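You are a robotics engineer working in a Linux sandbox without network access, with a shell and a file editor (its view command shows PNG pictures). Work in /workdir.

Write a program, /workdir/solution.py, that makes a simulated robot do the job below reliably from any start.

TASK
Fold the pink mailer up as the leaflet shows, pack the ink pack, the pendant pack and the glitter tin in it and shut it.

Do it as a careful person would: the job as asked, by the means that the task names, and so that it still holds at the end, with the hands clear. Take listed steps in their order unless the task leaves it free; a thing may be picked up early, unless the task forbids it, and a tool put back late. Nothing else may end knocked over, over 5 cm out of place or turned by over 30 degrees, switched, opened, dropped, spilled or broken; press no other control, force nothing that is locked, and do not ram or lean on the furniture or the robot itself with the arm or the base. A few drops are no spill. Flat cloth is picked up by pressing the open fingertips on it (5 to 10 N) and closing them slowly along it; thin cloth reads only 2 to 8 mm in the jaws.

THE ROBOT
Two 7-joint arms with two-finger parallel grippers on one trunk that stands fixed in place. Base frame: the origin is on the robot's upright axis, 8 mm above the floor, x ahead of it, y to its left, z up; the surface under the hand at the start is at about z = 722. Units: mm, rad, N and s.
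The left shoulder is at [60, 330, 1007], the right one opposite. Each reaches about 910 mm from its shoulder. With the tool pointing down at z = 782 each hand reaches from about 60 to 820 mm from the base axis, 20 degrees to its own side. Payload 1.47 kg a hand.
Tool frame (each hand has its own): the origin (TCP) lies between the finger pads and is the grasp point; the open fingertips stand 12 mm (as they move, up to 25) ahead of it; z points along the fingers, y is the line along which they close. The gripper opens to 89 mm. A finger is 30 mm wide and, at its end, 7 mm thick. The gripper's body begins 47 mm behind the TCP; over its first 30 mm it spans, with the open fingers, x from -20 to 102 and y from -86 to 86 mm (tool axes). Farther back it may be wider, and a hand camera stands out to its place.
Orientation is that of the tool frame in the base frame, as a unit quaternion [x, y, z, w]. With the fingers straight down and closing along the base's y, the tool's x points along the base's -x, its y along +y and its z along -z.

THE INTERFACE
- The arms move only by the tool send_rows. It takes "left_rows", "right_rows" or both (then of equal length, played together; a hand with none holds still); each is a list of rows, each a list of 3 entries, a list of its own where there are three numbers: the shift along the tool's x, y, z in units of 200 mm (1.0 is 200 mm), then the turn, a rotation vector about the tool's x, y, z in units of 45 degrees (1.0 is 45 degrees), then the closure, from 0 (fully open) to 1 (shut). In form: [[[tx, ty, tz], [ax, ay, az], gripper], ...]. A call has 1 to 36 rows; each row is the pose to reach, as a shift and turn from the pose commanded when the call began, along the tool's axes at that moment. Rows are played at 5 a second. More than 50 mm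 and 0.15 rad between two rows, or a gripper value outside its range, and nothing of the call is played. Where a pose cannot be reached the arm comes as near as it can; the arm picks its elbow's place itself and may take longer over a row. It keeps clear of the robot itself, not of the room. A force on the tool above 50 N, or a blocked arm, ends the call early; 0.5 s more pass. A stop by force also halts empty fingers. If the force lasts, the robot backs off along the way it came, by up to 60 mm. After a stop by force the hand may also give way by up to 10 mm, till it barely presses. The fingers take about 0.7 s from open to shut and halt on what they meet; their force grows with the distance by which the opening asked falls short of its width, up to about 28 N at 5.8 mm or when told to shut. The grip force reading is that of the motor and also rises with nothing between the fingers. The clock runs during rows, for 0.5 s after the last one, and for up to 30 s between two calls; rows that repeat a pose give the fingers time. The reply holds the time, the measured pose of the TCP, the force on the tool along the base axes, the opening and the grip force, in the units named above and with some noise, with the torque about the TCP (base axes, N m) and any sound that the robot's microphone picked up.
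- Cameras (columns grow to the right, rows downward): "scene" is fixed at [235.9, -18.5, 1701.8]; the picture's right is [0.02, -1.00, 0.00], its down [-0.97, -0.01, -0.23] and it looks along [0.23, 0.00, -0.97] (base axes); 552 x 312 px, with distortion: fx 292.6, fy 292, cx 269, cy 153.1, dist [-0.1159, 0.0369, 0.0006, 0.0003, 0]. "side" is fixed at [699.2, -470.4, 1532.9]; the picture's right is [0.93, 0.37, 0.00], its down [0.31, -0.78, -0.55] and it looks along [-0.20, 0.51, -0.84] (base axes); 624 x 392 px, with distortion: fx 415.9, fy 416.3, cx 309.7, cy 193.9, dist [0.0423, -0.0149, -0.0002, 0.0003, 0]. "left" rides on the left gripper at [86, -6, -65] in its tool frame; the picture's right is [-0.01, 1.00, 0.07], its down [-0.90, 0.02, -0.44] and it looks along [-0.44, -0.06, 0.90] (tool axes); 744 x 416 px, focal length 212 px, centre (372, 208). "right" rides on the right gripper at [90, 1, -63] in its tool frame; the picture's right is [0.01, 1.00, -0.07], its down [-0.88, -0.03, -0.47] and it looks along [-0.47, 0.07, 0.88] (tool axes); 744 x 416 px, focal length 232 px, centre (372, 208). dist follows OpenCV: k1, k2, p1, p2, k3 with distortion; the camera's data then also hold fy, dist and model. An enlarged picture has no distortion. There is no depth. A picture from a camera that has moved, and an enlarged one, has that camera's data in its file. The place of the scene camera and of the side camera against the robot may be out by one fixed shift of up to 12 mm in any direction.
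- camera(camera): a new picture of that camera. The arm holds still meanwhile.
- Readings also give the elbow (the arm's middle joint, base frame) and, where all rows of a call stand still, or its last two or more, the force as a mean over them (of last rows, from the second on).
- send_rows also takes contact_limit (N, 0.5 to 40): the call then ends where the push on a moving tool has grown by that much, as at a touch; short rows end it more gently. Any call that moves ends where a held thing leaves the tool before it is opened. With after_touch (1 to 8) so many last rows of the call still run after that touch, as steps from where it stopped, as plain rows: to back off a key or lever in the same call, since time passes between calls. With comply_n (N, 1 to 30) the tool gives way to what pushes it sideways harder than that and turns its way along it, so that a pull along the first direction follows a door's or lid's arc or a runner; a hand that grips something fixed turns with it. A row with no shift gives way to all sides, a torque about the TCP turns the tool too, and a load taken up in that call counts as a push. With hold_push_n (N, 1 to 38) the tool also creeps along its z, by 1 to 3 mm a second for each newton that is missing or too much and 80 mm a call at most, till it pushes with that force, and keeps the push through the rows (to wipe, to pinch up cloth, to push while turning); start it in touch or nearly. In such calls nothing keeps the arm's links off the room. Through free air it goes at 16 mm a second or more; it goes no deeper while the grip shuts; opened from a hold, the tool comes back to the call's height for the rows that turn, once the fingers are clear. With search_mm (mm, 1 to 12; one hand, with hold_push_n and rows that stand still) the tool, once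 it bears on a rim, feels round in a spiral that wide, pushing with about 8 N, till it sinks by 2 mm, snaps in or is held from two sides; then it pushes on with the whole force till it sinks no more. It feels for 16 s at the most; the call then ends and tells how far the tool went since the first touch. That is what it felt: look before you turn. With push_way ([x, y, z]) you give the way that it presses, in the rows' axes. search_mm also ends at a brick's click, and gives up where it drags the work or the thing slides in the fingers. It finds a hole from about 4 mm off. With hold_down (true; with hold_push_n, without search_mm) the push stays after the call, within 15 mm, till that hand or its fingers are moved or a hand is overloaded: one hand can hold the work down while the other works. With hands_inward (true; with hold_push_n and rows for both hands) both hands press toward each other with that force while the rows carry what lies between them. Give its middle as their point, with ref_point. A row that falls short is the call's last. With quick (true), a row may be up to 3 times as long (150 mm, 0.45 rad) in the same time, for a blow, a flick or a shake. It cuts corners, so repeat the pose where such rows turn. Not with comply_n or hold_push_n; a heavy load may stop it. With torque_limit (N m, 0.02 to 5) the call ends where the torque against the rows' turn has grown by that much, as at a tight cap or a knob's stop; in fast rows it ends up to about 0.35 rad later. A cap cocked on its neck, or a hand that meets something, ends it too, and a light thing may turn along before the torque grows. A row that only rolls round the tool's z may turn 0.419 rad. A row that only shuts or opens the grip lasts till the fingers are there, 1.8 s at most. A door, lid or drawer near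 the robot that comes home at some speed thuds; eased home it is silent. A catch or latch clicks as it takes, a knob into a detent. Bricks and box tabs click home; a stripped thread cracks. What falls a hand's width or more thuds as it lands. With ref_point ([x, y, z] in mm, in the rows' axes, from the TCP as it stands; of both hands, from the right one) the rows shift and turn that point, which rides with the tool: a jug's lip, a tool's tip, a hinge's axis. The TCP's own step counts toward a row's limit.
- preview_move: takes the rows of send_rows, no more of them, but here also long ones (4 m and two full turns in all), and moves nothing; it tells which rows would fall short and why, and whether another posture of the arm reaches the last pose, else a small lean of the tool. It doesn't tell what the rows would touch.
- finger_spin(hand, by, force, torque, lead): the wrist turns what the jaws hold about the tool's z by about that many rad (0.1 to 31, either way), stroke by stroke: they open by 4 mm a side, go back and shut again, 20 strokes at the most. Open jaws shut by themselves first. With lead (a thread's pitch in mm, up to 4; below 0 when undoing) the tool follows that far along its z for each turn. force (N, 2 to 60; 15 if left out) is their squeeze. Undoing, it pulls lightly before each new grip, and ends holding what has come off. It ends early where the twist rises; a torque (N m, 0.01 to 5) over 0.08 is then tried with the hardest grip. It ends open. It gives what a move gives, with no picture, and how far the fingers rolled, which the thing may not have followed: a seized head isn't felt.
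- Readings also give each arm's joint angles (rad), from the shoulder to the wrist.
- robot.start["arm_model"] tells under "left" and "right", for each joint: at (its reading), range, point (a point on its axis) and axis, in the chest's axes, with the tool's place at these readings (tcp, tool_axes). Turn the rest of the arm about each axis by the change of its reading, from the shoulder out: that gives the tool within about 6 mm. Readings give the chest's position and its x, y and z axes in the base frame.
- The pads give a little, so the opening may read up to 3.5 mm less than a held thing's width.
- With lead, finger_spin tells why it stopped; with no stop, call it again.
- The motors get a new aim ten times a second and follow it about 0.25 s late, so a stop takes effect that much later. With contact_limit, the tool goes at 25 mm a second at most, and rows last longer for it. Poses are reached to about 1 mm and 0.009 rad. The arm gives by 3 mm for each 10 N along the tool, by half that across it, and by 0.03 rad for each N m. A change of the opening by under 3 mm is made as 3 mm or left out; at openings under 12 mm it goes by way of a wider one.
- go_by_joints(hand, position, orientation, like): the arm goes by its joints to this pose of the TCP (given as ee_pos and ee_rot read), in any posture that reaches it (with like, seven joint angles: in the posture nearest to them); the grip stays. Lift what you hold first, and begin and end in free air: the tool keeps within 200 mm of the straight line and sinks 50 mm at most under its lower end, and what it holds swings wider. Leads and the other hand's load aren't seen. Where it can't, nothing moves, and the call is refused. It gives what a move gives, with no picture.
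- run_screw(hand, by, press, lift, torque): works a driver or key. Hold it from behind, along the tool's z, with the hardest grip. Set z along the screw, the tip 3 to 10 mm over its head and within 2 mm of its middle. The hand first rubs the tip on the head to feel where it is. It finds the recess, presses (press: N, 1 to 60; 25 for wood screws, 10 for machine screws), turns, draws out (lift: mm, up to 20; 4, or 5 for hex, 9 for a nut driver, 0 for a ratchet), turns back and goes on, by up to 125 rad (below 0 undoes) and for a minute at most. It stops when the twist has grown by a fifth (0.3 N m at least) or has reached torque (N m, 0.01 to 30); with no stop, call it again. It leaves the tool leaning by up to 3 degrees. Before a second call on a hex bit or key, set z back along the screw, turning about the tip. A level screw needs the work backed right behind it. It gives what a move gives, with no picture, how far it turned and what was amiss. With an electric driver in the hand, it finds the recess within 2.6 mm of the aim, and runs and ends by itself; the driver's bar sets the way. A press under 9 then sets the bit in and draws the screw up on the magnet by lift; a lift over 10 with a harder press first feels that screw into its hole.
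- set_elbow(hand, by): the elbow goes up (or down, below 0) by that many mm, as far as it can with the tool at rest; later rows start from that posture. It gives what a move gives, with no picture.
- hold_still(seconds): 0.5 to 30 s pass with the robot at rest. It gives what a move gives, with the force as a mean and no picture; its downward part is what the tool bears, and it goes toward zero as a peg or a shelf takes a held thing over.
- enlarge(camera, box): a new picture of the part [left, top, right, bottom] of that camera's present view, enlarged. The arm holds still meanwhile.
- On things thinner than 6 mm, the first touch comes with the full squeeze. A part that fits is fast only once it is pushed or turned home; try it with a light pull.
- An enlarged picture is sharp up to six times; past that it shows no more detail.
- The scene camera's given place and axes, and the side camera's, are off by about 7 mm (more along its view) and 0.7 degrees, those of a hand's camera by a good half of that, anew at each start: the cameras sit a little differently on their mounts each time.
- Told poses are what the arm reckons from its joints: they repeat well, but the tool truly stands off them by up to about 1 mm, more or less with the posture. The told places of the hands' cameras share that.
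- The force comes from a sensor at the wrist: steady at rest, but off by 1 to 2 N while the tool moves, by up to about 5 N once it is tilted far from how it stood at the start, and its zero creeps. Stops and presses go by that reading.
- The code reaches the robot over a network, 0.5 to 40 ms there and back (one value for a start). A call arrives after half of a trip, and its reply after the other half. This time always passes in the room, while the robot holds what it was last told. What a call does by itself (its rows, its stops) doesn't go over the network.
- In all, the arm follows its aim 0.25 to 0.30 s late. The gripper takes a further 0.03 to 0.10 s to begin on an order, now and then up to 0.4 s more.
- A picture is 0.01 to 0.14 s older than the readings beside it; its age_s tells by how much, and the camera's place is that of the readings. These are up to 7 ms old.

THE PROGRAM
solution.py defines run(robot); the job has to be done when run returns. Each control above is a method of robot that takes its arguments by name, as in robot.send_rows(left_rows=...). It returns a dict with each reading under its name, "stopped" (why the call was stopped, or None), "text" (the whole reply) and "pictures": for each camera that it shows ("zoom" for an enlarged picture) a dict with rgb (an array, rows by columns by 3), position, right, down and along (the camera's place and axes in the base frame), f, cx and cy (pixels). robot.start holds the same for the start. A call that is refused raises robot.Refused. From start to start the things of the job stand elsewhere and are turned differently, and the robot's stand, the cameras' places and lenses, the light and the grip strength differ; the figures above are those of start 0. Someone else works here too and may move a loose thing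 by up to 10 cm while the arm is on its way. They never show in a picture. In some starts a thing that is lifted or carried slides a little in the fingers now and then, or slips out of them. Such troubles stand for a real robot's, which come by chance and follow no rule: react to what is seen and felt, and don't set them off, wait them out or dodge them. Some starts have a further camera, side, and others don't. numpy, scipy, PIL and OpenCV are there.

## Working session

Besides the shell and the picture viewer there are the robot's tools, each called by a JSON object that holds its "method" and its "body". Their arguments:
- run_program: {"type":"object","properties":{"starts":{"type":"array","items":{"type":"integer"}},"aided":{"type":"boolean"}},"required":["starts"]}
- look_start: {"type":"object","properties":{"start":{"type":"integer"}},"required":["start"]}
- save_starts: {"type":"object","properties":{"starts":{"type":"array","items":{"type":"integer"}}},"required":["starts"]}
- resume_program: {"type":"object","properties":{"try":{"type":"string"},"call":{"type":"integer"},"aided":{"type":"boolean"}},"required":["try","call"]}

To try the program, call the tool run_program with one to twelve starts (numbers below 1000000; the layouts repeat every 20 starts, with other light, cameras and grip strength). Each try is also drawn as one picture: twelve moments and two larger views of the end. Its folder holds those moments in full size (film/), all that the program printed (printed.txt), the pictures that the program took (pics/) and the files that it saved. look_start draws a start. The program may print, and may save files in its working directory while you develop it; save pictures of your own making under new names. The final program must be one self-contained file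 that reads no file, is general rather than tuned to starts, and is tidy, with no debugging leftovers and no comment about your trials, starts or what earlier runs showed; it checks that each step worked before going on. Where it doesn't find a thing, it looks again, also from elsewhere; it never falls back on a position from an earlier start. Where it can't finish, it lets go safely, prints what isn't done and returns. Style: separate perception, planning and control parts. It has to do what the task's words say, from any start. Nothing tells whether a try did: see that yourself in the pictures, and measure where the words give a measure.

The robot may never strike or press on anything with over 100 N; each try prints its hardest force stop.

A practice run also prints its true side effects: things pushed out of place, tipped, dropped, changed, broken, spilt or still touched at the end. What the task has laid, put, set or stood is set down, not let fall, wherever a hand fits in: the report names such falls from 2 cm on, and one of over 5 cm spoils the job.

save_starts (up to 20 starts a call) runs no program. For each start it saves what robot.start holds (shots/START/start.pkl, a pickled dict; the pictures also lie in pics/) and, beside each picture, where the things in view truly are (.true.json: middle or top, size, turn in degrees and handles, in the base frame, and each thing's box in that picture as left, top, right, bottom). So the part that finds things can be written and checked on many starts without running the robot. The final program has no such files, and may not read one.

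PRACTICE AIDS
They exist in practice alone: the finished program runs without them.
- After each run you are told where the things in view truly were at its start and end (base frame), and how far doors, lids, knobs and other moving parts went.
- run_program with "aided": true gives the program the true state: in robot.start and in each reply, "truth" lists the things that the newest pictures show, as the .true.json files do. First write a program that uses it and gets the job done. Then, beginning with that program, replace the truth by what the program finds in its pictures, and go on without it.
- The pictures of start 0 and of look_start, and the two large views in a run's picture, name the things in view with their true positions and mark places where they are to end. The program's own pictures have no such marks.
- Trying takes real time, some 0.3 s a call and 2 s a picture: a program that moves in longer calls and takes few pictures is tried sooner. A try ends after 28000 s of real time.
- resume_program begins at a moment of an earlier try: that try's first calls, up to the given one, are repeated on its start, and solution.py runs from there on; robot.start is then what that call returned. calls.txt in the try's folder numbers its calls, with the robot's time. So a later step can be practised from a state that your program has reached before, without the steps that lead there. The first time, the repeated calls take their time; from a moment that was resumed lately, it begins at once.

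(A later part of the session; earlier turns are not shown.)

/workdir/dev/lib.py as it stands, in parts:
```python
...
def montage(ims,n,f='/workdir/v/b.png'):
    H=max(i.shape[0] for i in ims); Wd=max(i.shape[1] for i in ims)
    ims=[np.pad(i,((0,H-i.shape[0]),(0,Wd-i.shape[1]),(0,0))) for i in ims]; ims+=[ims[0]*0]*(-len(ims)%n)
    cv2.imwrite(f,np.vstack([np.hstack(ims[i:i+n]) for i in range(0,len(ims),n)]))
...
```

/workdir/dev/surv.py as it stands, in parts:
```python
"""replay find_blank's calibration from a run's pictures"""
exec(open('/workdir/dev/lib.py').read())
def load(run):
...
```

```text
truly, at the end (base frame, mm): pink mailer middle [435.0, -66.0, 737.0], turned -86.0 degrees; ink pack middle [427.0, -102.0, 747.0], turned 5.0 degrees; pink mailer inside top [439.0, -66.0, 738.0], turned -86.0 degrees; pendant pack middle [461.0, -28.0, 747.0], turned -175.0 degrees; glitter tin middle [401.0, -32.0, 747.0], turned -143.0 degrees; pink mailer right wall top middle [443.0, -176.0, 805.0], turned to 93.9 degrees (shut 90.0, open 0.0); pink mailer left wall top middle [426.0, 44.0, 805.0], turned to 89.6 degrees (shut 90.0, open 0.0); pink mailer right outer wall middle [444.0, -179.0, 771.0], turned to 89.6 degrees (shut 90.0, open 0.0); pink mailer right front ear middle [404.0, -179.0, 770.0], turned to 89.6 degrees (shut 90.0, open 0.0); pink mailer right inner wall middle [443.0, -172.0, 771.0], turned to 85.5 degrees (shut 90.0, open 0.0); pink mailer left outer wall middle [426.0, 47.0, 771.0], turned to 89.6 degrees (shut 90.0, open 0.0); pink mailer right lid wing middle [442.0, -163.0, 777.0], turned to 99.9 degrees (shut 90.0, open 0.0); pink mailer left front ear middle [387.0, 41.0, 770.0], turned to 89.6 degrees (shut 90.0, open 0.0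); pink mailer left lid wing middle [426.0, 34.0, 777.0], turned to 93.1 degrees (shut 90.0, open 0.0); pink mailer left inner wall middle [426.0, 40.0, 771.0], turned to 89.7 degrees (shut 90.0, open 0.0); pink mailer right back ear middle [482.0, -173.0, 769.0], turned to 89.6 degrees (shut 90.0, open 0.0)
truly, parts that move: pink mailer right wall top turns from 90 (shut) to 0 (open) degrees: 0 at the start, -0.2 to 99.5 on the way, 93.9 at the end; pink mailer right outer wall turns from 90 (shut) to 0 (open) degrees: 0 at the start, 0 to 90.4 on the way, 89.6 at the end; pink mailer right inner wall turns from 90 (shut) to 0 (open) degrees: 0 at the start, 0 to 109.3 on the way, 85.5 at the end; pink mailer right back ear turns from 90 (shut) to 0 (open) degrees: 0 at the start, -10.2 to 165.5 on the way, 89.6 at the end; pink mailer right front ear turns from 90 (shut) to 0 (open) degrees: -0 at the start, -10.7 to 169.1 on the way, 89.6 at the end; pink mailer left inner wall turns from 90 (shut) to 0 (open) degrees: 0 at the start, 0 to 109.6 on the way, 89.7 at the end; pink mailer left wall top turns from 90 (shut) to 0 (open) degrees: 0 at the start, 0 to 98.7 on the way, 89.6 at the end; pink mailer left outer wall turns from 90 (shut) to 0 (open) degrees: 0 at the start, 0 to 90.4 on the way, 89.6 at the end
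The mailer is folded, packed and shut.

start 326: the program ran to its end; ended at 562 s after 422 calls; force stops 0; side effects: none; picture: runs/067_start326/film.png
truly, at the start (base frame, mm): pink mailer middle [397.0, 66.0, 737.0], turned -90.0 degrees; ink pack middle [738.0, -178.0, 745.0], turned 104.0 degrees; pink mailer inside top [401.0, 66.0, 739.0], turned -90.0 degrees; pendant pack middle [557.0, 277.0, 745.0], turned 175.0 degrees; glitter tin middle [688.0, 272.0, 744.0], turned -73.0 degrees; pink mailer right wall top middle [397.0, -119.0, 737.0], turned to 0.0 degrees (shut 90.0, open 0.0); pink mailer right outer wall middle [397.0, -82.0, 737.0], turned to 0.0 degrees (shut 90.0, open 0.0); pink mailer right back ear middle [502.0, -77.0, 737.0], turned to 0.0 degrees (shut 90.0, open 0.0); pink mailer right inner wall middle [397.0, -156.0, 737.0], turned to 0.0 degrees (shut 90.0, open 0.0); pink mailer right front ear middle [293.0, -77.0, 737.0], turned to -0.0 degrees (shut 90.0, open 0.0); pink mailer left wall top middle [397.0, 250.0, 737.0], turned to 0.0 degrees (shut 90.0, open 0.0); pink mailer left inner wall middle [397.0, 287.0, 737.0], turned to 0.0 degrees (shut 90.0, open 0.0); pink mailer right lid wing middle [609.0, -62.0, 737.0], turned to 0.0 degrees (shut 90.0, open 0.0); pink mailer left outer wall middle [397.0, 213.0, 737.0], turned to 0.0 degrees (shut 90.0, open 0.0); pink mailer back wall middle [503.0, 66.0, 737.0], turned to -0.0 degrees (shut 90.0, open 0.0); pink mailer left back ear middle [502.0, 208.0, 737.0], turned to 0.0 degrees (shut 90.0, open 0.0)
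truly, at the end (base frame, mm): pink mailer middle [433.0, 56.0, 737.0], turned -94.0 degrees; ink pack middle [425.0, 19.0, 748.0], turned 176.0 degrees; pink mailer inside top [437.0, 56.0, 739.0], turned -94.0 degrees; pendant pack middle [464.0, 86.0, 748.0], turned -94.0 degrees; glitter tin middle [407.0, 93.0, 747.0], turned 164.0 degrees; pink mailer left wall top middle [441.0, 166.0, 805.0], turned to 92.1 degrees (shut 90.0, open 0.0); pink mailer right wall top middle [425.0, -54.0, 806.0], turned to 90.1 degrees (shut 90.0, open 0.0); pink mailer left outer wall middle [441.0, 169.0, 772.0], turned to 89.6 degrees (shut 90.0, open 0.0); pink mailer left front ear middle [402.0, 169.0, 771.0], turned to 89.6 degrees (shut 90.0, open 0.0); pink mailer left inner wall middle [441.0, 162.0, 772.0], turned to 87.3 degrees (shut 90.0, open 0.0); pink mailer right outer wall middle [424.0, -57.0, 772.0], turned to 89.6 degrees (shut 90.0, open 0.0); pink mailer left lid wing middle [440.0, 155.0, 778.0], turned to 97.3 degrees (shut 90.0, open 0.0); pink mailer right front ear middle [385.0, -51.0, 771.0], turned to 89.6 degrees (shut 90.0, open 0.0); pink mailer right inner wall middle [425.0, -50.0, 772.0], turned to 89.3 degrees (shut 90.0, open 0.0); pink mailer right lid wing middle [425.0, -41.0, 778.0], turned to 99.7 degrees (shut 90.0, open 0.0); pink mailer left back ear middle [479.0, 163.0, 770.0], turned to 89.6 degrees (shut 90.0, open 0.0)
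truly, parts that move: pink mailer right wall top turns from 90 (shut) to 0 (open) degrees: 0 at the start, 0 to 99.4 on the way, 90.1 at the end; pink mailer right outer wall turns from 90 (shut) to 0 (open) degrees: 0 at the start, 0 to 90.4 on the way, 89.6 at the end; pink mailer right back ear turns from 90 (shut) to 0 (open) degrees: 0 at the start, -9.9 to 163.2 on the way, 89.6 at the end; pink mailer right inner wall turns from 90 (shut) to 0 (open) degrees: 0 at the start, 0 to 109.1 on the way, 89.3 at the end; pink mailer right front ear turns from 90 (shut) to 0 (open) degrees: -0 at the start, -12.8 to 169.9 on the way, 89.6 at the end; pink mailer left wall top turns from 90 (shut) to 0 (open) degrees: 0 at the start, -0.2 to 99.4 on the way, 92.1 at the end; pink mailer left inner wall turns from 90 (shut) to 0 (open) degrees: 0 at the start, 0 to 109.1 on the way, 87.3 at the end; pink mailer right lid wing turns from 90 (shut) to 0 (open) degrees: 0 at the start, 0 to 168.2 on the way, 99.7 at the end
The mailer is folded, packed and shut.

start 327: the program ran to its end; ended at 571 s after 424 calls; force stops 0; side effects: none; picture: runs/067_start327/film.png
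truly, at the start (base frame, mm): pink mailer middle [442.0, -100.0, 736.0], turned -92.0 degrees; ink pack middle [680.0, -333.0, 743.0], turned 154.0 degrees; pink mailer inside top [446.0, -101.0, 737.0], turned -92.0 degrees; pendant pack middle [616.0, 115.0, 743.0], turned -86.0 degrees; glitter tin middle [725.0, 161.0, 743.0], turned 100.0 degrees; pink mailer right inner wall middle [432.0, -322.0, 736.0], turned to 0.0 degrees (shut 90.0, open 0.0); pink mailer right wall top middle [434.0, -285.0, 736.0], turned to 0.0 degrees (shut 90.0, open 0.0); pink mailer right back ear middle [540.0, -247.0, 736.0], turned to 0.0 degrees (shut 90.0, open 0.0); pink mailer right outer wall middle [435.0, -248.0, 736.0], turned to 0.0 degrees (shut 90.0, open 0.0); pink mailer right lid wing middle [647.0, -237.0, 736.0], turned to 0.0 degrees (shut 90.0, open 0.0); pink mailer left inner wall middle [451.0, 121.0, 736.0], turned to 0.0 degrees (shut 90.0, open 0.0); pink mailer left wall top middle [449.0, 84.0, 736.0], turned to 0.0 degrees (shut 90.0, open 0.0); pink mailer right front ear middle [331.0, -238.0, 736.0], turned to -0.0 degrees (shut 90.0, open 0.0); pink mailer left outer wall middle [448.0, 47.0, 736.0], turned to 0.0 degrees (shut 90.0, open 0.0); pink mailer left front ear middle [344.0, 46.0, 736.0], turned to -0.0 degrees (shut 90.0, open 0.0); pink mailer back wall middle [547.0, -105.0, 736.0], turned to -0.0 degrees (shut 90.0, open 0.0)
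truly, at the end (base frame, mm): pink mailer middle [474.0, -101.0, 736.0], turned -86.0 degrees; ink pack middle [471.0, -138.0, 746.0], turned -177.0 degrees; pink mailer inside top [478.0, -100.0, 737.0], turned -86.0 degrees; pendant pack middle [500.0, -63.0, 746.0], turned 94.0 degrees; glitter tin middle [445.0, -65.0, 746.0], turned -151.0 degrees; pink mailer right wall top middle [482.0, -211.0, 804.0], turned to 92.7 degrees (shut 90.0, open 0.0); pink mailer left wall top middle [467.0, 9.0, 804.0], turned to 87.8 degrees (shut 90.0, open 0.0); pink mailer right outer wall middle [482.0, -214.0, 770.0], turned to 89.6 degrees (shut 90.0, open 0.0); pink mailer right front ear middle [443.0, -213.0, 769.0], turned to 89.6 degrees (shut 90.0, open 0.0); pink mailer left front ear middle [427.0, 7.0, 769.0], turned to 89.6 degrees (shut 90.0, open 0.0); pink mailer right inner wall middle [482.0, -207.0, 770.0], turned to 86.7 degrees (shut 90.0, open 0.0); pink mailer left outer wall middle [466.0, 13.0, 770.0], turned to 89.6 degrees (shut 90.0, open 0.0); pink mailer right lid wing middle [481.0, -199.0, 776.0], turned to 98.3 degrees (shut 90.0, open 0.0); pink mailer left inner wall middle [467.0, 6.0, 771.0], turned to 91.6 degrees (shut 90.0, open 0.0); pink mailer left lid wing middle [467.0, -2.0, 776.0], turned to 97.2 degrees (shut 90.0, open 0.0); pink mailer right back ear middle [520.0, -208.0, 768.0], turned to 89.6 degrees (shut 90.0, open 0.0)
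truly, parts that move: pink mailer right inner wall turns from 90 (shut) to 0 (open) degrees: 0 at the start, 0 to 108.5 on the way, 86.7 at the end; pink mailer right wall top turns from 90 (shut) to 0 (open) degrees: 0 at the start, -0.2 to 99 on the way, 92.7 at the end; pink mailer right back ear turns from 90 (shut) to 0 (open) degrees: 0 at the start, -9.3 to 163.1 on the way, 89.6 at the end; pink mailer right outer wall turns from 90 (shut) to 0 (open) degrees: 0 at the start, 0 to 90.4 on the way, 89.6 at the end; pink mailer right lid wing turns from 90 (shut) to 0 (open) degrees: 0 at the start, -16.5 to 168.9 on the way, 98.3 at the end; pink mailer left inner wall turns from 90 (shut) to 0 (open) degrees: 0 at the start, 0 to 109.3 on the way, 91.6 at the end; pink mailer left wall top turns from 90 (shut) to 0 (open) degrees: 0 at the start, 0 to 99.4 on the way, 87.8 at the end; pink mailer right front ear turns from 90 (shut) to 0 (open) degrees: -0 at the start, -10.9 to 169.3 on the way, 89.6 at the end
The mailer is folded, packed and shut.

start 328: the program ran to its end; ended at 583 s after 445 calls; force stops 0; side effects: none; picture: runs/067_start328/film.png
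truly, at the start (base frame, mm): pink mailer middle [439.0, -40.0, 724.0], turned -75.0 degrees; ink pack middle [662.0, -256.0, 731.0], turned -140.0 degrees; pink mailer inside top [443.0, -39.0, 725.0], turned -75.0 degrees; pendant pack middle [613.0, 269.0, 731.0], turned -39.0 degrees; glitter tin middle [520.0, 209.0, 730.0], turned -141.0 degrees; pink mailer right inner wall middle [495.0, -254.0, 724.0], turned to 0.0 degrees (shut 90.0, open 0.0); pink mailer right wall top middle [486.0, -219.0, 724.0], turned to 0.0 degrees (shut 90.0, open 0.0); pink mailer right outer wall middle [477.0, -182.0, 724.0], turned to 0.0 degrees (shut 90.0, open 0.0); pink mailer right back ear middle [576.0, -151.0, 724.0], turned to 0.0 degrees (shut 90.0, open 0.0); pink mailer right front ear middle [374.0, -204.0, 724.0], turned to -0.0 degrees (shut 90.0, open 0.0); pink mailer left inner wall middle [384.0, 175.0, 724.0], turned to 0.0 degrees (shut 90.0, open 0.0); pink mailer left wall top middle [393.0, 139.0, 724.0], turned to 0.0 degrees (shut 90.0, open 0.0); pink mailer left outer wall middle [402.0, 103.0, 724.0], turned to 0.0 degrees (shut 90.0, open 0.0); pink mailer right lid wing middle [676.0, -110.0, 724.0], turned to 0.0 degrees (shut 90.0, open 0.0); pink mailer left back ear middle [505.0, 124.0, 724.0], turned to 0.0 degrees (shut 90.0, open 0.0); pink mailer back wall middle [542.0, -13.0, 724.0], turned to -0.0 degrees (shut 90.0, open 0.0)
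truly, at the end (base frame, mm): pink mailer middle [462.0, -31.0, 724.0], turned -87.0 degrees; ink pack middle [456.0, -66.0, 734.0], turned -176.0 degrees; pink mailer inside top [466.0, -31.0, 725.0], turned -87.0 degrees; pendant pack middle [489.0, 6.0, 734.0], turned 3.0 degrees; glitter tin middle [432.0, 6.0, 733.0], turned -107.0 degrees; pink mailer right wall top middle [468.0, -141.0, 792.0], turned to 90.6 degrees (shut 90.0, open 0.0); pink mailer left wall top middle [456.0, 79.0, 792.0], turned to 89.4 degrees (shut 90.0, open 0.0); pink mailer right outer wall middle [468.0, -144.0, 758.0], turned to 89.6 degrees (shut 90.0, open 0.0); pink mailer right front ear middle [429.0, -143.0, 757.0], turned to 89.6 degrees (shut 90.0, open 0.0); pink mailer right inner wall middle [468.0, -137.0, 758.0], turned to 88.8 degrees (shut 90.0, open 0.0); pink mailer right lid wing middle [467.0, -130.0, 764.0], turned to 97.0 degrees (shut 90.0, open 0.0); pink mailer left outer wall middle [456.0, 82.0, 758.0], turned to 89.6 degrees (shut 90.0, open 0.0); pink mailer left front ear middle [417.0, 77.0, 757.0], turned to 89.6 degrees (shut 90.0, open 0.0); pink mailer right back ear middle [506.0, -139.0, 756.0], turned to 89.6 degrees (shut 90.0, open 0.0); pink mailer left inner wall middle [456.0, 75.0, 758.0], turned to 90.0 degrees (shut 90.0, open 0.0); pink mailer left lid wing middle [456.0, 67.0, 764.0], turned to 98.9 degrees (shut 90.0, open 0.0)
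truly, parts that move: pink mailer right inner wall turns from 90 (shut) to 0 (open) degrees: 0 at the start, 0 to 108.7 on the way, 88.8 at the end; pink mailer right wall top turns from 90 (shut) to 0 (open) degrees: 0 at the start, -0.2 to 99.6 on the way, 90.6 at the end; pink mailer right outer wall turns from 90 (shut) to 0 (open) degrees: 0 at the start, 0 to 90.4 on the way, 89.6 at the end; pink mailer right back ear turns from 90 (shut) to 0 (open) degrees: 0 at the start, -10.2 to 164 on the way, 89.6 at the end; pink mailer right front ear turns from 90 (shut) to 0 (open) degrees: -0 at the start, -9.6 to 170 on the way, 89.6 at the end; pink mailer left inner wall turns from 90 (shut) to 0 (open) degrees: 0 at the start, 0 to 108.7 on the way, 90 at the end; pink mailer left wall top turns from 90 (shut) to 0 (open) degrees: 0 at the start, 0 to 98.7 on the way, 89.4 at the end; pink mailer left outer wall turns from 90 (shut) to 0 (open) degrees: 0 at the start, 0 to 90.4 on the way, 89.6 at the end
The mailer is folded, packed and shut.

start 329: the program ran to its end; ended at 553 s after 420 calls; force stops 0; side effects: none; picture: runs/067_start329/film.png
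truly, at the start (base frame, mm): pink mailer middle [450.0, 20.0, 732.0], turned -99.0 degrees; ink pack middle [539.0, -237.0, 739.0], turned -137.0 degrees; pink mailer inside top [454.0, 19.0, 734.0], turned -99.0 degrees; pendant pack middle [704.0, 254.0, 740.0], turned -129.0 degrees; glitter tin middle [634.0, 284.0, 739.0], turned 88.0 degrees; pink mailer right outer wall middle [427.0, -126.0, 732.0], turned to 0.0 degrees (shut 90.0, open 0.0); pink mailer right wall top middle [421.0, -163.0, 732.0], turned to 0.0 degrees (shut 90.0, open 0.0); pink mailer right back ear middle [531.0, -137.0, 732.0], turned to 0.0 degrees (shut 90.0, open 0.0); pink mailer right inner wall middle [416.0, -199.0, 732.0], turned to 0.0 degrees (shut 90.0, open 0.0); pink mailer right front ear middle [325.0, -105.0, 732.0], turned to -0.0 degrees (shut 90.0, open 0.0); pink mailer back wall middle [555.0, 3.0, 732.0], turned to -0.0 degrees (shut 90.0, open 0.0); pink mailer front wall middle [346.0, 36.0, 732.0], turned to 0.0 degrees (shut 90.0, open 0.0); pink mailer right lid wing middle [639.0, -140.0, 732.0], turned to 0.0 degrees (shut 90.0, open 0.0); pink mailer left front ear middle [370.0, 177.0, 732.0], turned to -0.0 degrees (shut 90.0, open 0.0); pink mailer left wall top middle [479.0, 202.0, 732.0], turned to 0.0 degrees (shut 90.0, open 0.0); pink mailer left outer wall middle [473.0, 165.0, 732.0], turned to 0.0 degrees (shut 90.0, open 0.0)
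truly, at the end (base frame, mm): pink mailer middle [469.0, 9.0, 732.0], turned -95.0 degrees; ink pack middle [461.0, -27.0, 742.0], turned 175.0 degrees; pink mailer inside top [473.0, 9.0, 734.0], turned -95.0 degrees; pendant pack middle [501.0, 39.0, 743.0], turned -95.0 degrees; glitter tin middle [444.0, 46.0, 742.0], turned 99.0 degrees; pink mailer left wall top middle [478.0, 119.0, 800.0], turned to 91.5 degrees (shut 90.0, open 0.0); pink mailer right wall top middle [460.0, -101.0, 800.0], turned to 89.3 degrees (shut 90.0, open 0.0); pink mailer left outer wall middle [478.0, 122.0, 767.0], turned to 89.6 degrees (shut 90.0, open 0.0); pink mailer left front ear middle [439.0, 122.0, 766.0], turned to 89.6 degrees (shut 90.0, open 0.0); pink mailer right outer wall middle [460.0, -104.0, 767.0], turned to 89.6 degrees (shut 90.0, open 0.0); pink mailer left inner wall middle [478.0, 115.0, 767.0], turned to 87.9 degrees (shut 90.0, open 0.0); pink mailer left lid wing middle [477.0, 108.0, 773.0], turned to 97.7 degrees (shut 90.0, open 0.0); pink mailer right front ear middle [421.0, -97.0, 766.0], turned to 89.6 degrees (shut 90.0, open 0.0); pink mailer right inner wall middle [461.0, -97.0, 767.0], turned to 90.1 degrees (shut 90.0, open 0.0); pink mailer right lid wing middle [461.0, -89.0, 773.0], turned to 97.8 degrees (shut 90.0, open 0.0); pink mailer left back ear middle [516.0, 116.0, 765.0], turned to 89.6 degrees (shut 90.0, open 0.0)
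truly, parts that move: pink mailer right outer wall turns from 90 (shut) to 0 (open) degrees: 0 at the start, 0 to 90.4 on the way, 89.6 at the end; pink mailer right wall top turns from 90 (shut) to 0 (open) degrees: 0 at the start, 0 to 99.6 on the way, 89.3 at the end; pink mailer right back ear turns from 90 (shut) to 0 (open) degrees: 0 at the start, -9.7 to 161.6 on the way, 89.6 at the end; pink mailer right inner wall turns from 90 (shut) to 0 (open) degrees: 0 at the start, 0 to 109.1 on the way, 90.1 at the end; pink mailer right front ear turns from 90 (shut) to 0 (open) degrees: -0 at the start, -11.7 to 170.5 on the way, 89.6 at the end; pink mailer back wall turns from 90 (shut) to 0 (open) degrees: -0 at the start, -0 to 142.5 on the way, 91.1 at the end; pink mailer front wall turns from 90 (shut) to 0 (open) degrees: 0 at the start, 0 to 141.4 on the way, 89.2 at the end; pink mailer right lid wing turns from 90 (shut) to 0 (open) degrees: 0 at the start, 0 to 166.4 on the way, 97.8 at the end
The mailer is folded, packed and shut.

start 330: the program ran to its end; ended at 558 s after 418 calls; force stops 0; side effects: none; picture: runs/067_start330/film.png
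truly, at the start (base frame, mm): pink mailer middle [432.0, 64.0, 738.0], turned -104.0 degrees; ink pack middle [494.0, -280.0, 745.0], turned 108.0 degrees; pink mailer inside top [436.0, 63.0, 740.0], turned -104.0 degrees; pendant pack middle [617.0, 237.0, 745.0], turned 105.0 degrees; glitter tin middle [691.0, 230.0, 745.0], turned 14.0 degrees; pink mailer left inner wall middle [485.0, 279.0, 738.0], turned to 0.0 degrees (shut 90.0, open 0.0); pink mailer left wall top middle [476.0, 243.0, 738.0], turned to 0.0 degrees (shut 90.0, open 0.0); pink mailer left outer wall middle [467.0, 207.0, 738.0], turned to 0.0 degrees (shut 90.0, open 0.0); pink mailer left front ear middle [365.0, 227.0, 738.0], turned to -0.0 degrees (shut 90.0, open 0.0); pink mailer left back ear middle [567.0, 177.0, 738.0], turned to 0.0 degrees (shut 90.0, open 0.0); pink mailer right back ear middle [499.0, -99.0, 738.0], turned to 0.0 degrees (shut 90.0, open 0.0); pink mailer right outer wall middle [396.0, -79.0, 738.0], turned to 0.0 degrees (shut 90.0, open 0.0); pink mailer right wall top middle [387.0, -116.0, 738.0], turned to 0.0 degrees (shut 90.0, open 0.0); pink mailer right inner wall middle [378.0, -151.0, 738.0], turned to 0.0 degrees (shut 90.0, open 0.0); pink mailer back wall middle [534.0, 38.0, 738.0], turned to -0.0 degrees (shut 90.0, open 0.0); pink mailer right lid wing middle [606.0, -111.0, 738.0], turned to 0.0 degrees (shut 90.0, open 0.0)
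truly, at the end (base frame, mm): pink mailer middle [466.0, 48.0, 738.0], turned -94.0 degrees; ink pack middle [458.0, 11.0, 748.0], turned 176.0 degrees; pink mailer inside top [470.0, 48.0, 740.0], turned -94.0 degrees; pendant pack middle [498.0, 78.0, 748.0], turned 176.0 degrees; glitter tin middle [439.0, 85.0, 748.0], turned 9.0 degrees; pink mailer left wall top middle [473.0, 158.0, 806.0], turned to 91.2 degrees (shut 90.0, open 0.0); pink mailer right wall top middle [458.0, -62.0, 806.0], turned to 89.8 degrees (shut 90.0, open 0.0); pink mailer left outer wall middle [473.0, 161.0, 772.0], turned to 89.6 degrees (shut 90.0, open 0.0); pink mailer left front ear middle [434.0, 160.0, 771.0], turned to 89.6 degrees (shut 90.0, open 0.0); pink mailer left inner wall middle [473.0, 154.0, 773.0], turned to 88.2 degrees (shut 90.0, open 0.0); pink mailer left lid wing middle [472.0, 147.0, 778.0], turned to 97.2 degrees (shut 90.0, open 0.0); pink mailer right outer wall middle [458.0, -65.0, 772.0], turned to 89.6 degrees (shut 90.0, open 0.0); pink mailer right front ear middle [419.0, -59.0, 771.0], turned to 89.6 degrees (shut 90.0, open 0.0); pink mailer left back ear middle [512.0, 155.0, 770.0], turned to 89.6 degrees (shut 90.0, open 0.0); pink mailer right lid wing middle [458.0, -51.0, 778.0], turned to 95.3 degrees (shut 90.0, open 0.0); pink mailer right inner wall middle [459.0, -58.0, 773.0], turned to 89.6 degrees (shut 90.0, open 0.0)
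truly, parts that move: pink mailer left inner wall turns from 90 (shut) to 0 (open) degrees: 0 at the start, 0 to 108.7 on the way, 88.2 at the end; pink mailer left wall top turns from 90 (shut) to 0 (open) degrees: 0 at the start, -0.2 to 99.3 on the way, 91.2 at the end; pink mailer left outer wall turns from 90 (shut) to 0 (open) degrees: 0 at the start, 0 to 90.4 on the way, 89.6 at the end; pink mailer left front ear turns from 90 (shut) to 0 (open) degrees: -0 at the start, -10.7 to 172 on the way, 89.6 at the end; pink mailer left back ear turns from 90 (shut) to 0 (open) degrees: 0 at the start, -10.2 to 166.8 on the way, 89.6 at the end; pink mailer right back ear turns from 90 (shut) to 0 (open) degrees: 0 at the start, -10.2 to 161.7 on the way, 89.6 at the end; pink mailer right outer wall turns from 90 (shut) to 0 (open) degrees: 0 at the start, 0 to 90.4 on the way, 89.6 at the end; pink mailer right wall top turns from 90 (shut) to 0 (open) degrees: 0 at the start, 0 to 99.5 on the way, 89.8 at the end
The mailer is folded, packed and shut.

start 331: the program ran to its end; ended at 568 s after 427 calls; force stops 0; side effects: none; picture: runs/067_start331/film.png
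truly, at the start (base frame, mm): pink mailer middle [370.0, 21.0, 723.0], turned -93.0 degrees; ink pack middle [719.0, -190.0, 730.0], turned 85.0 degrees; pink mailer inside top [374.0, 21.0, 724.0], turned -93.0 degrees; pendant pack middle [710.0, 154.0, 729.0], turned 166.0 degrees; glitter tin middle [582.0, 200.0, 730.0], turned -140.0 degrees; pink mailer right back ear middle [467.0, -126.0, 723.0], turned to 0.0 degrees (shut 90.0, open 0.0); pink mailer right wall top middle [361.0, -164.0, 723.0], turned to 0.0 degrees (shut 90.0, open 0.0); pink mailer right outer wall middle [363.0, -127.0, 723.0], turned to 0.0 degrees (shut 90.0, open 0.0); pink mailer right inner wall middle [360.0, -201.0, 723.0], turned to 0.0 degrees (shut 90.0, open 0.0); pink mailer left inner wall middle [379.0, 242.0, 723.0], turned to 0.0 degrees (shut 90.0, open 0.0); pink mailer left wall top middle [378.0, 206.0, 723.0], turned to 0.0 degrees (shut 90.0, open 0.0); pink mailer left back ear middle [480.0, 159.0, 723.0], turned to 0.0 degrees (shut 90.0, open 0.0); pink mailer left outer wall middle [376.0, 168.0, 723.0], turned to 0.0 degrees (shut 90.0, open 0.0); pink mailer right lid wing middle [575.0, -116.0, 723.0], turned to 0.0 degrees (shut 90.0, open 0.0); pink mailer left lid wing middle [586.0, 139.0, 723.0], turned to 0.0 degrees (shut 90.0, open 0.0); pink mailer right front ear middle [259.0, -117.0, 723.0], turned to -0.0 degrees (shut 90.0, open 0.0)
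truly, at the end (base frame, mm): pink mailer middle [429.0, 10.0, 723.0], turned -94.0 degrees; ink pack middle [422.0, -27.0, 733.0], turned -4.0 degrees; pink mailer inside top [433.0, 9.0, 724.0], turned -94.0 degrees; pendant pack middle [459.0, 41.0, 732.0], turned 86.0 degrees; glitter tin middle [401.0, 48.0, 733.0], turned -67.0 degrees; pink mailer left wall top middle [437.0, 120.0, 791.0], turned to 92.8 degrees (shut 90.0, open 0.0); pink mailer right wall top middle [422.0, -100.0, 791.0], turned to 89.8 degrees (shut 90.0, open 0.0); pink mailer left outer wall middle [438.0, 123.0, 757.0], turned to 89.6 degrees (shut 90.0, open 0.0); pink mailer left front ear middle [398.0, 122.0, 756.0], turned to 89.6 degrees (shut 90.0, open 0.0); pink mailer left inner wall middle [437.0, 116.0, 757.0], turned to 86.6 degrees (shut 90.0, open 0.0); pink mailer left lid wing middle [436.0, 108.0, 763.0], turned to 97.4 degrees (shut 90.0, open 0.0); pink mailer right outer wall middle [421.0, -103.0, 757.0], turned to 89.6 degrees (shut 90.0, open 0.0); pink mailer right front ear middle [382.0, -97.0, 756.0], turned to 89.6 degrees (shut 90.0, open 0.0); pink mailer left back ear middle [476.0, 117.0, 755.0], turned to 89.6 degrees (shut 90.0, open 0.0); pink mailer right inner wall middle [422.0, -96.0, 757.0], turned to 89.6 degrees (shut 90.0, open 0.0); pink mailer right lid wing middle [422.0, -88.0, 763.0], turned to 98.7 degrees (shut 90.0, open 0.0)
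truly, parts that move: pink mailer right back ear turns from 90 (shut) to 0 (open) degrees: 0 at the start, -9.8 to 161.7 on the way, 89.6 at the end; pink mailer right wall top turns from 90 (shut) to 0 (open) degrees: 0 at the start, 0 to 98.4 on the way, 89.8 at the end; pink mailer right outer wall turns from 90 (shut) to 0 (open) degrees: 0 at the start, 0 to 90.4 on the way, 89.6 at the end; pink mailer right inner wall turns from 90 (shut) to 0 (open) degrees: 0 at the start, 0 to 107 on the way, 89.6 at the end; pink mailer left inner wall turns from 90 (shut) to 0 (open) degrees: 0 at the start, 0 to 108.9 on the way, 86.6 at the end; pink mailer left wall top turns from 90 (shut) to 0 (open) degrees: 0 at the start, -0.2 to 99.5 on the way, 92.8 at the end; pink mailer left back ear turns from 90 (shut) to 0 (open) degrees: 0 at the start, -9.8 to 165.8 on the way, 89.6 at the end; pink mailer left outer wall turns from 90 (shut) to 0 (open) degrees: 0 at the start, 0 to 90.4 on the way, 89.6 at the end
The mailer is folded, packed and shut.
```

```bash
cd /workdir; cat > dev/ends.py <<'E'
exec(open('/workdir/dev/lib.py').read())
ims=[]
for d in sorted(glob.glob(f'/workdir/runs/{sys.argv[1]}_*')):
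    fs=sorted(glob.glob(d+'/pics/*_zoom.png'),key=lambda f:int(f.split('/')[-1].split('_')[0]))[-3:]
    for f in fs:
        im=cv2.imread(f); k=min(270/im.shape[1],165/im.shape[0]); im=cv2.resize(im,None,fx=k,fy=k,interpolation=cv2.INTER_AREA)
        cv2.putText(im,d.split('start')[1],(3,13),0,.45,(0,255,255),1); ims.append(im)
montage(ims,6)
E
python3 dev/ends.py 067
```

```text
(no output)
```

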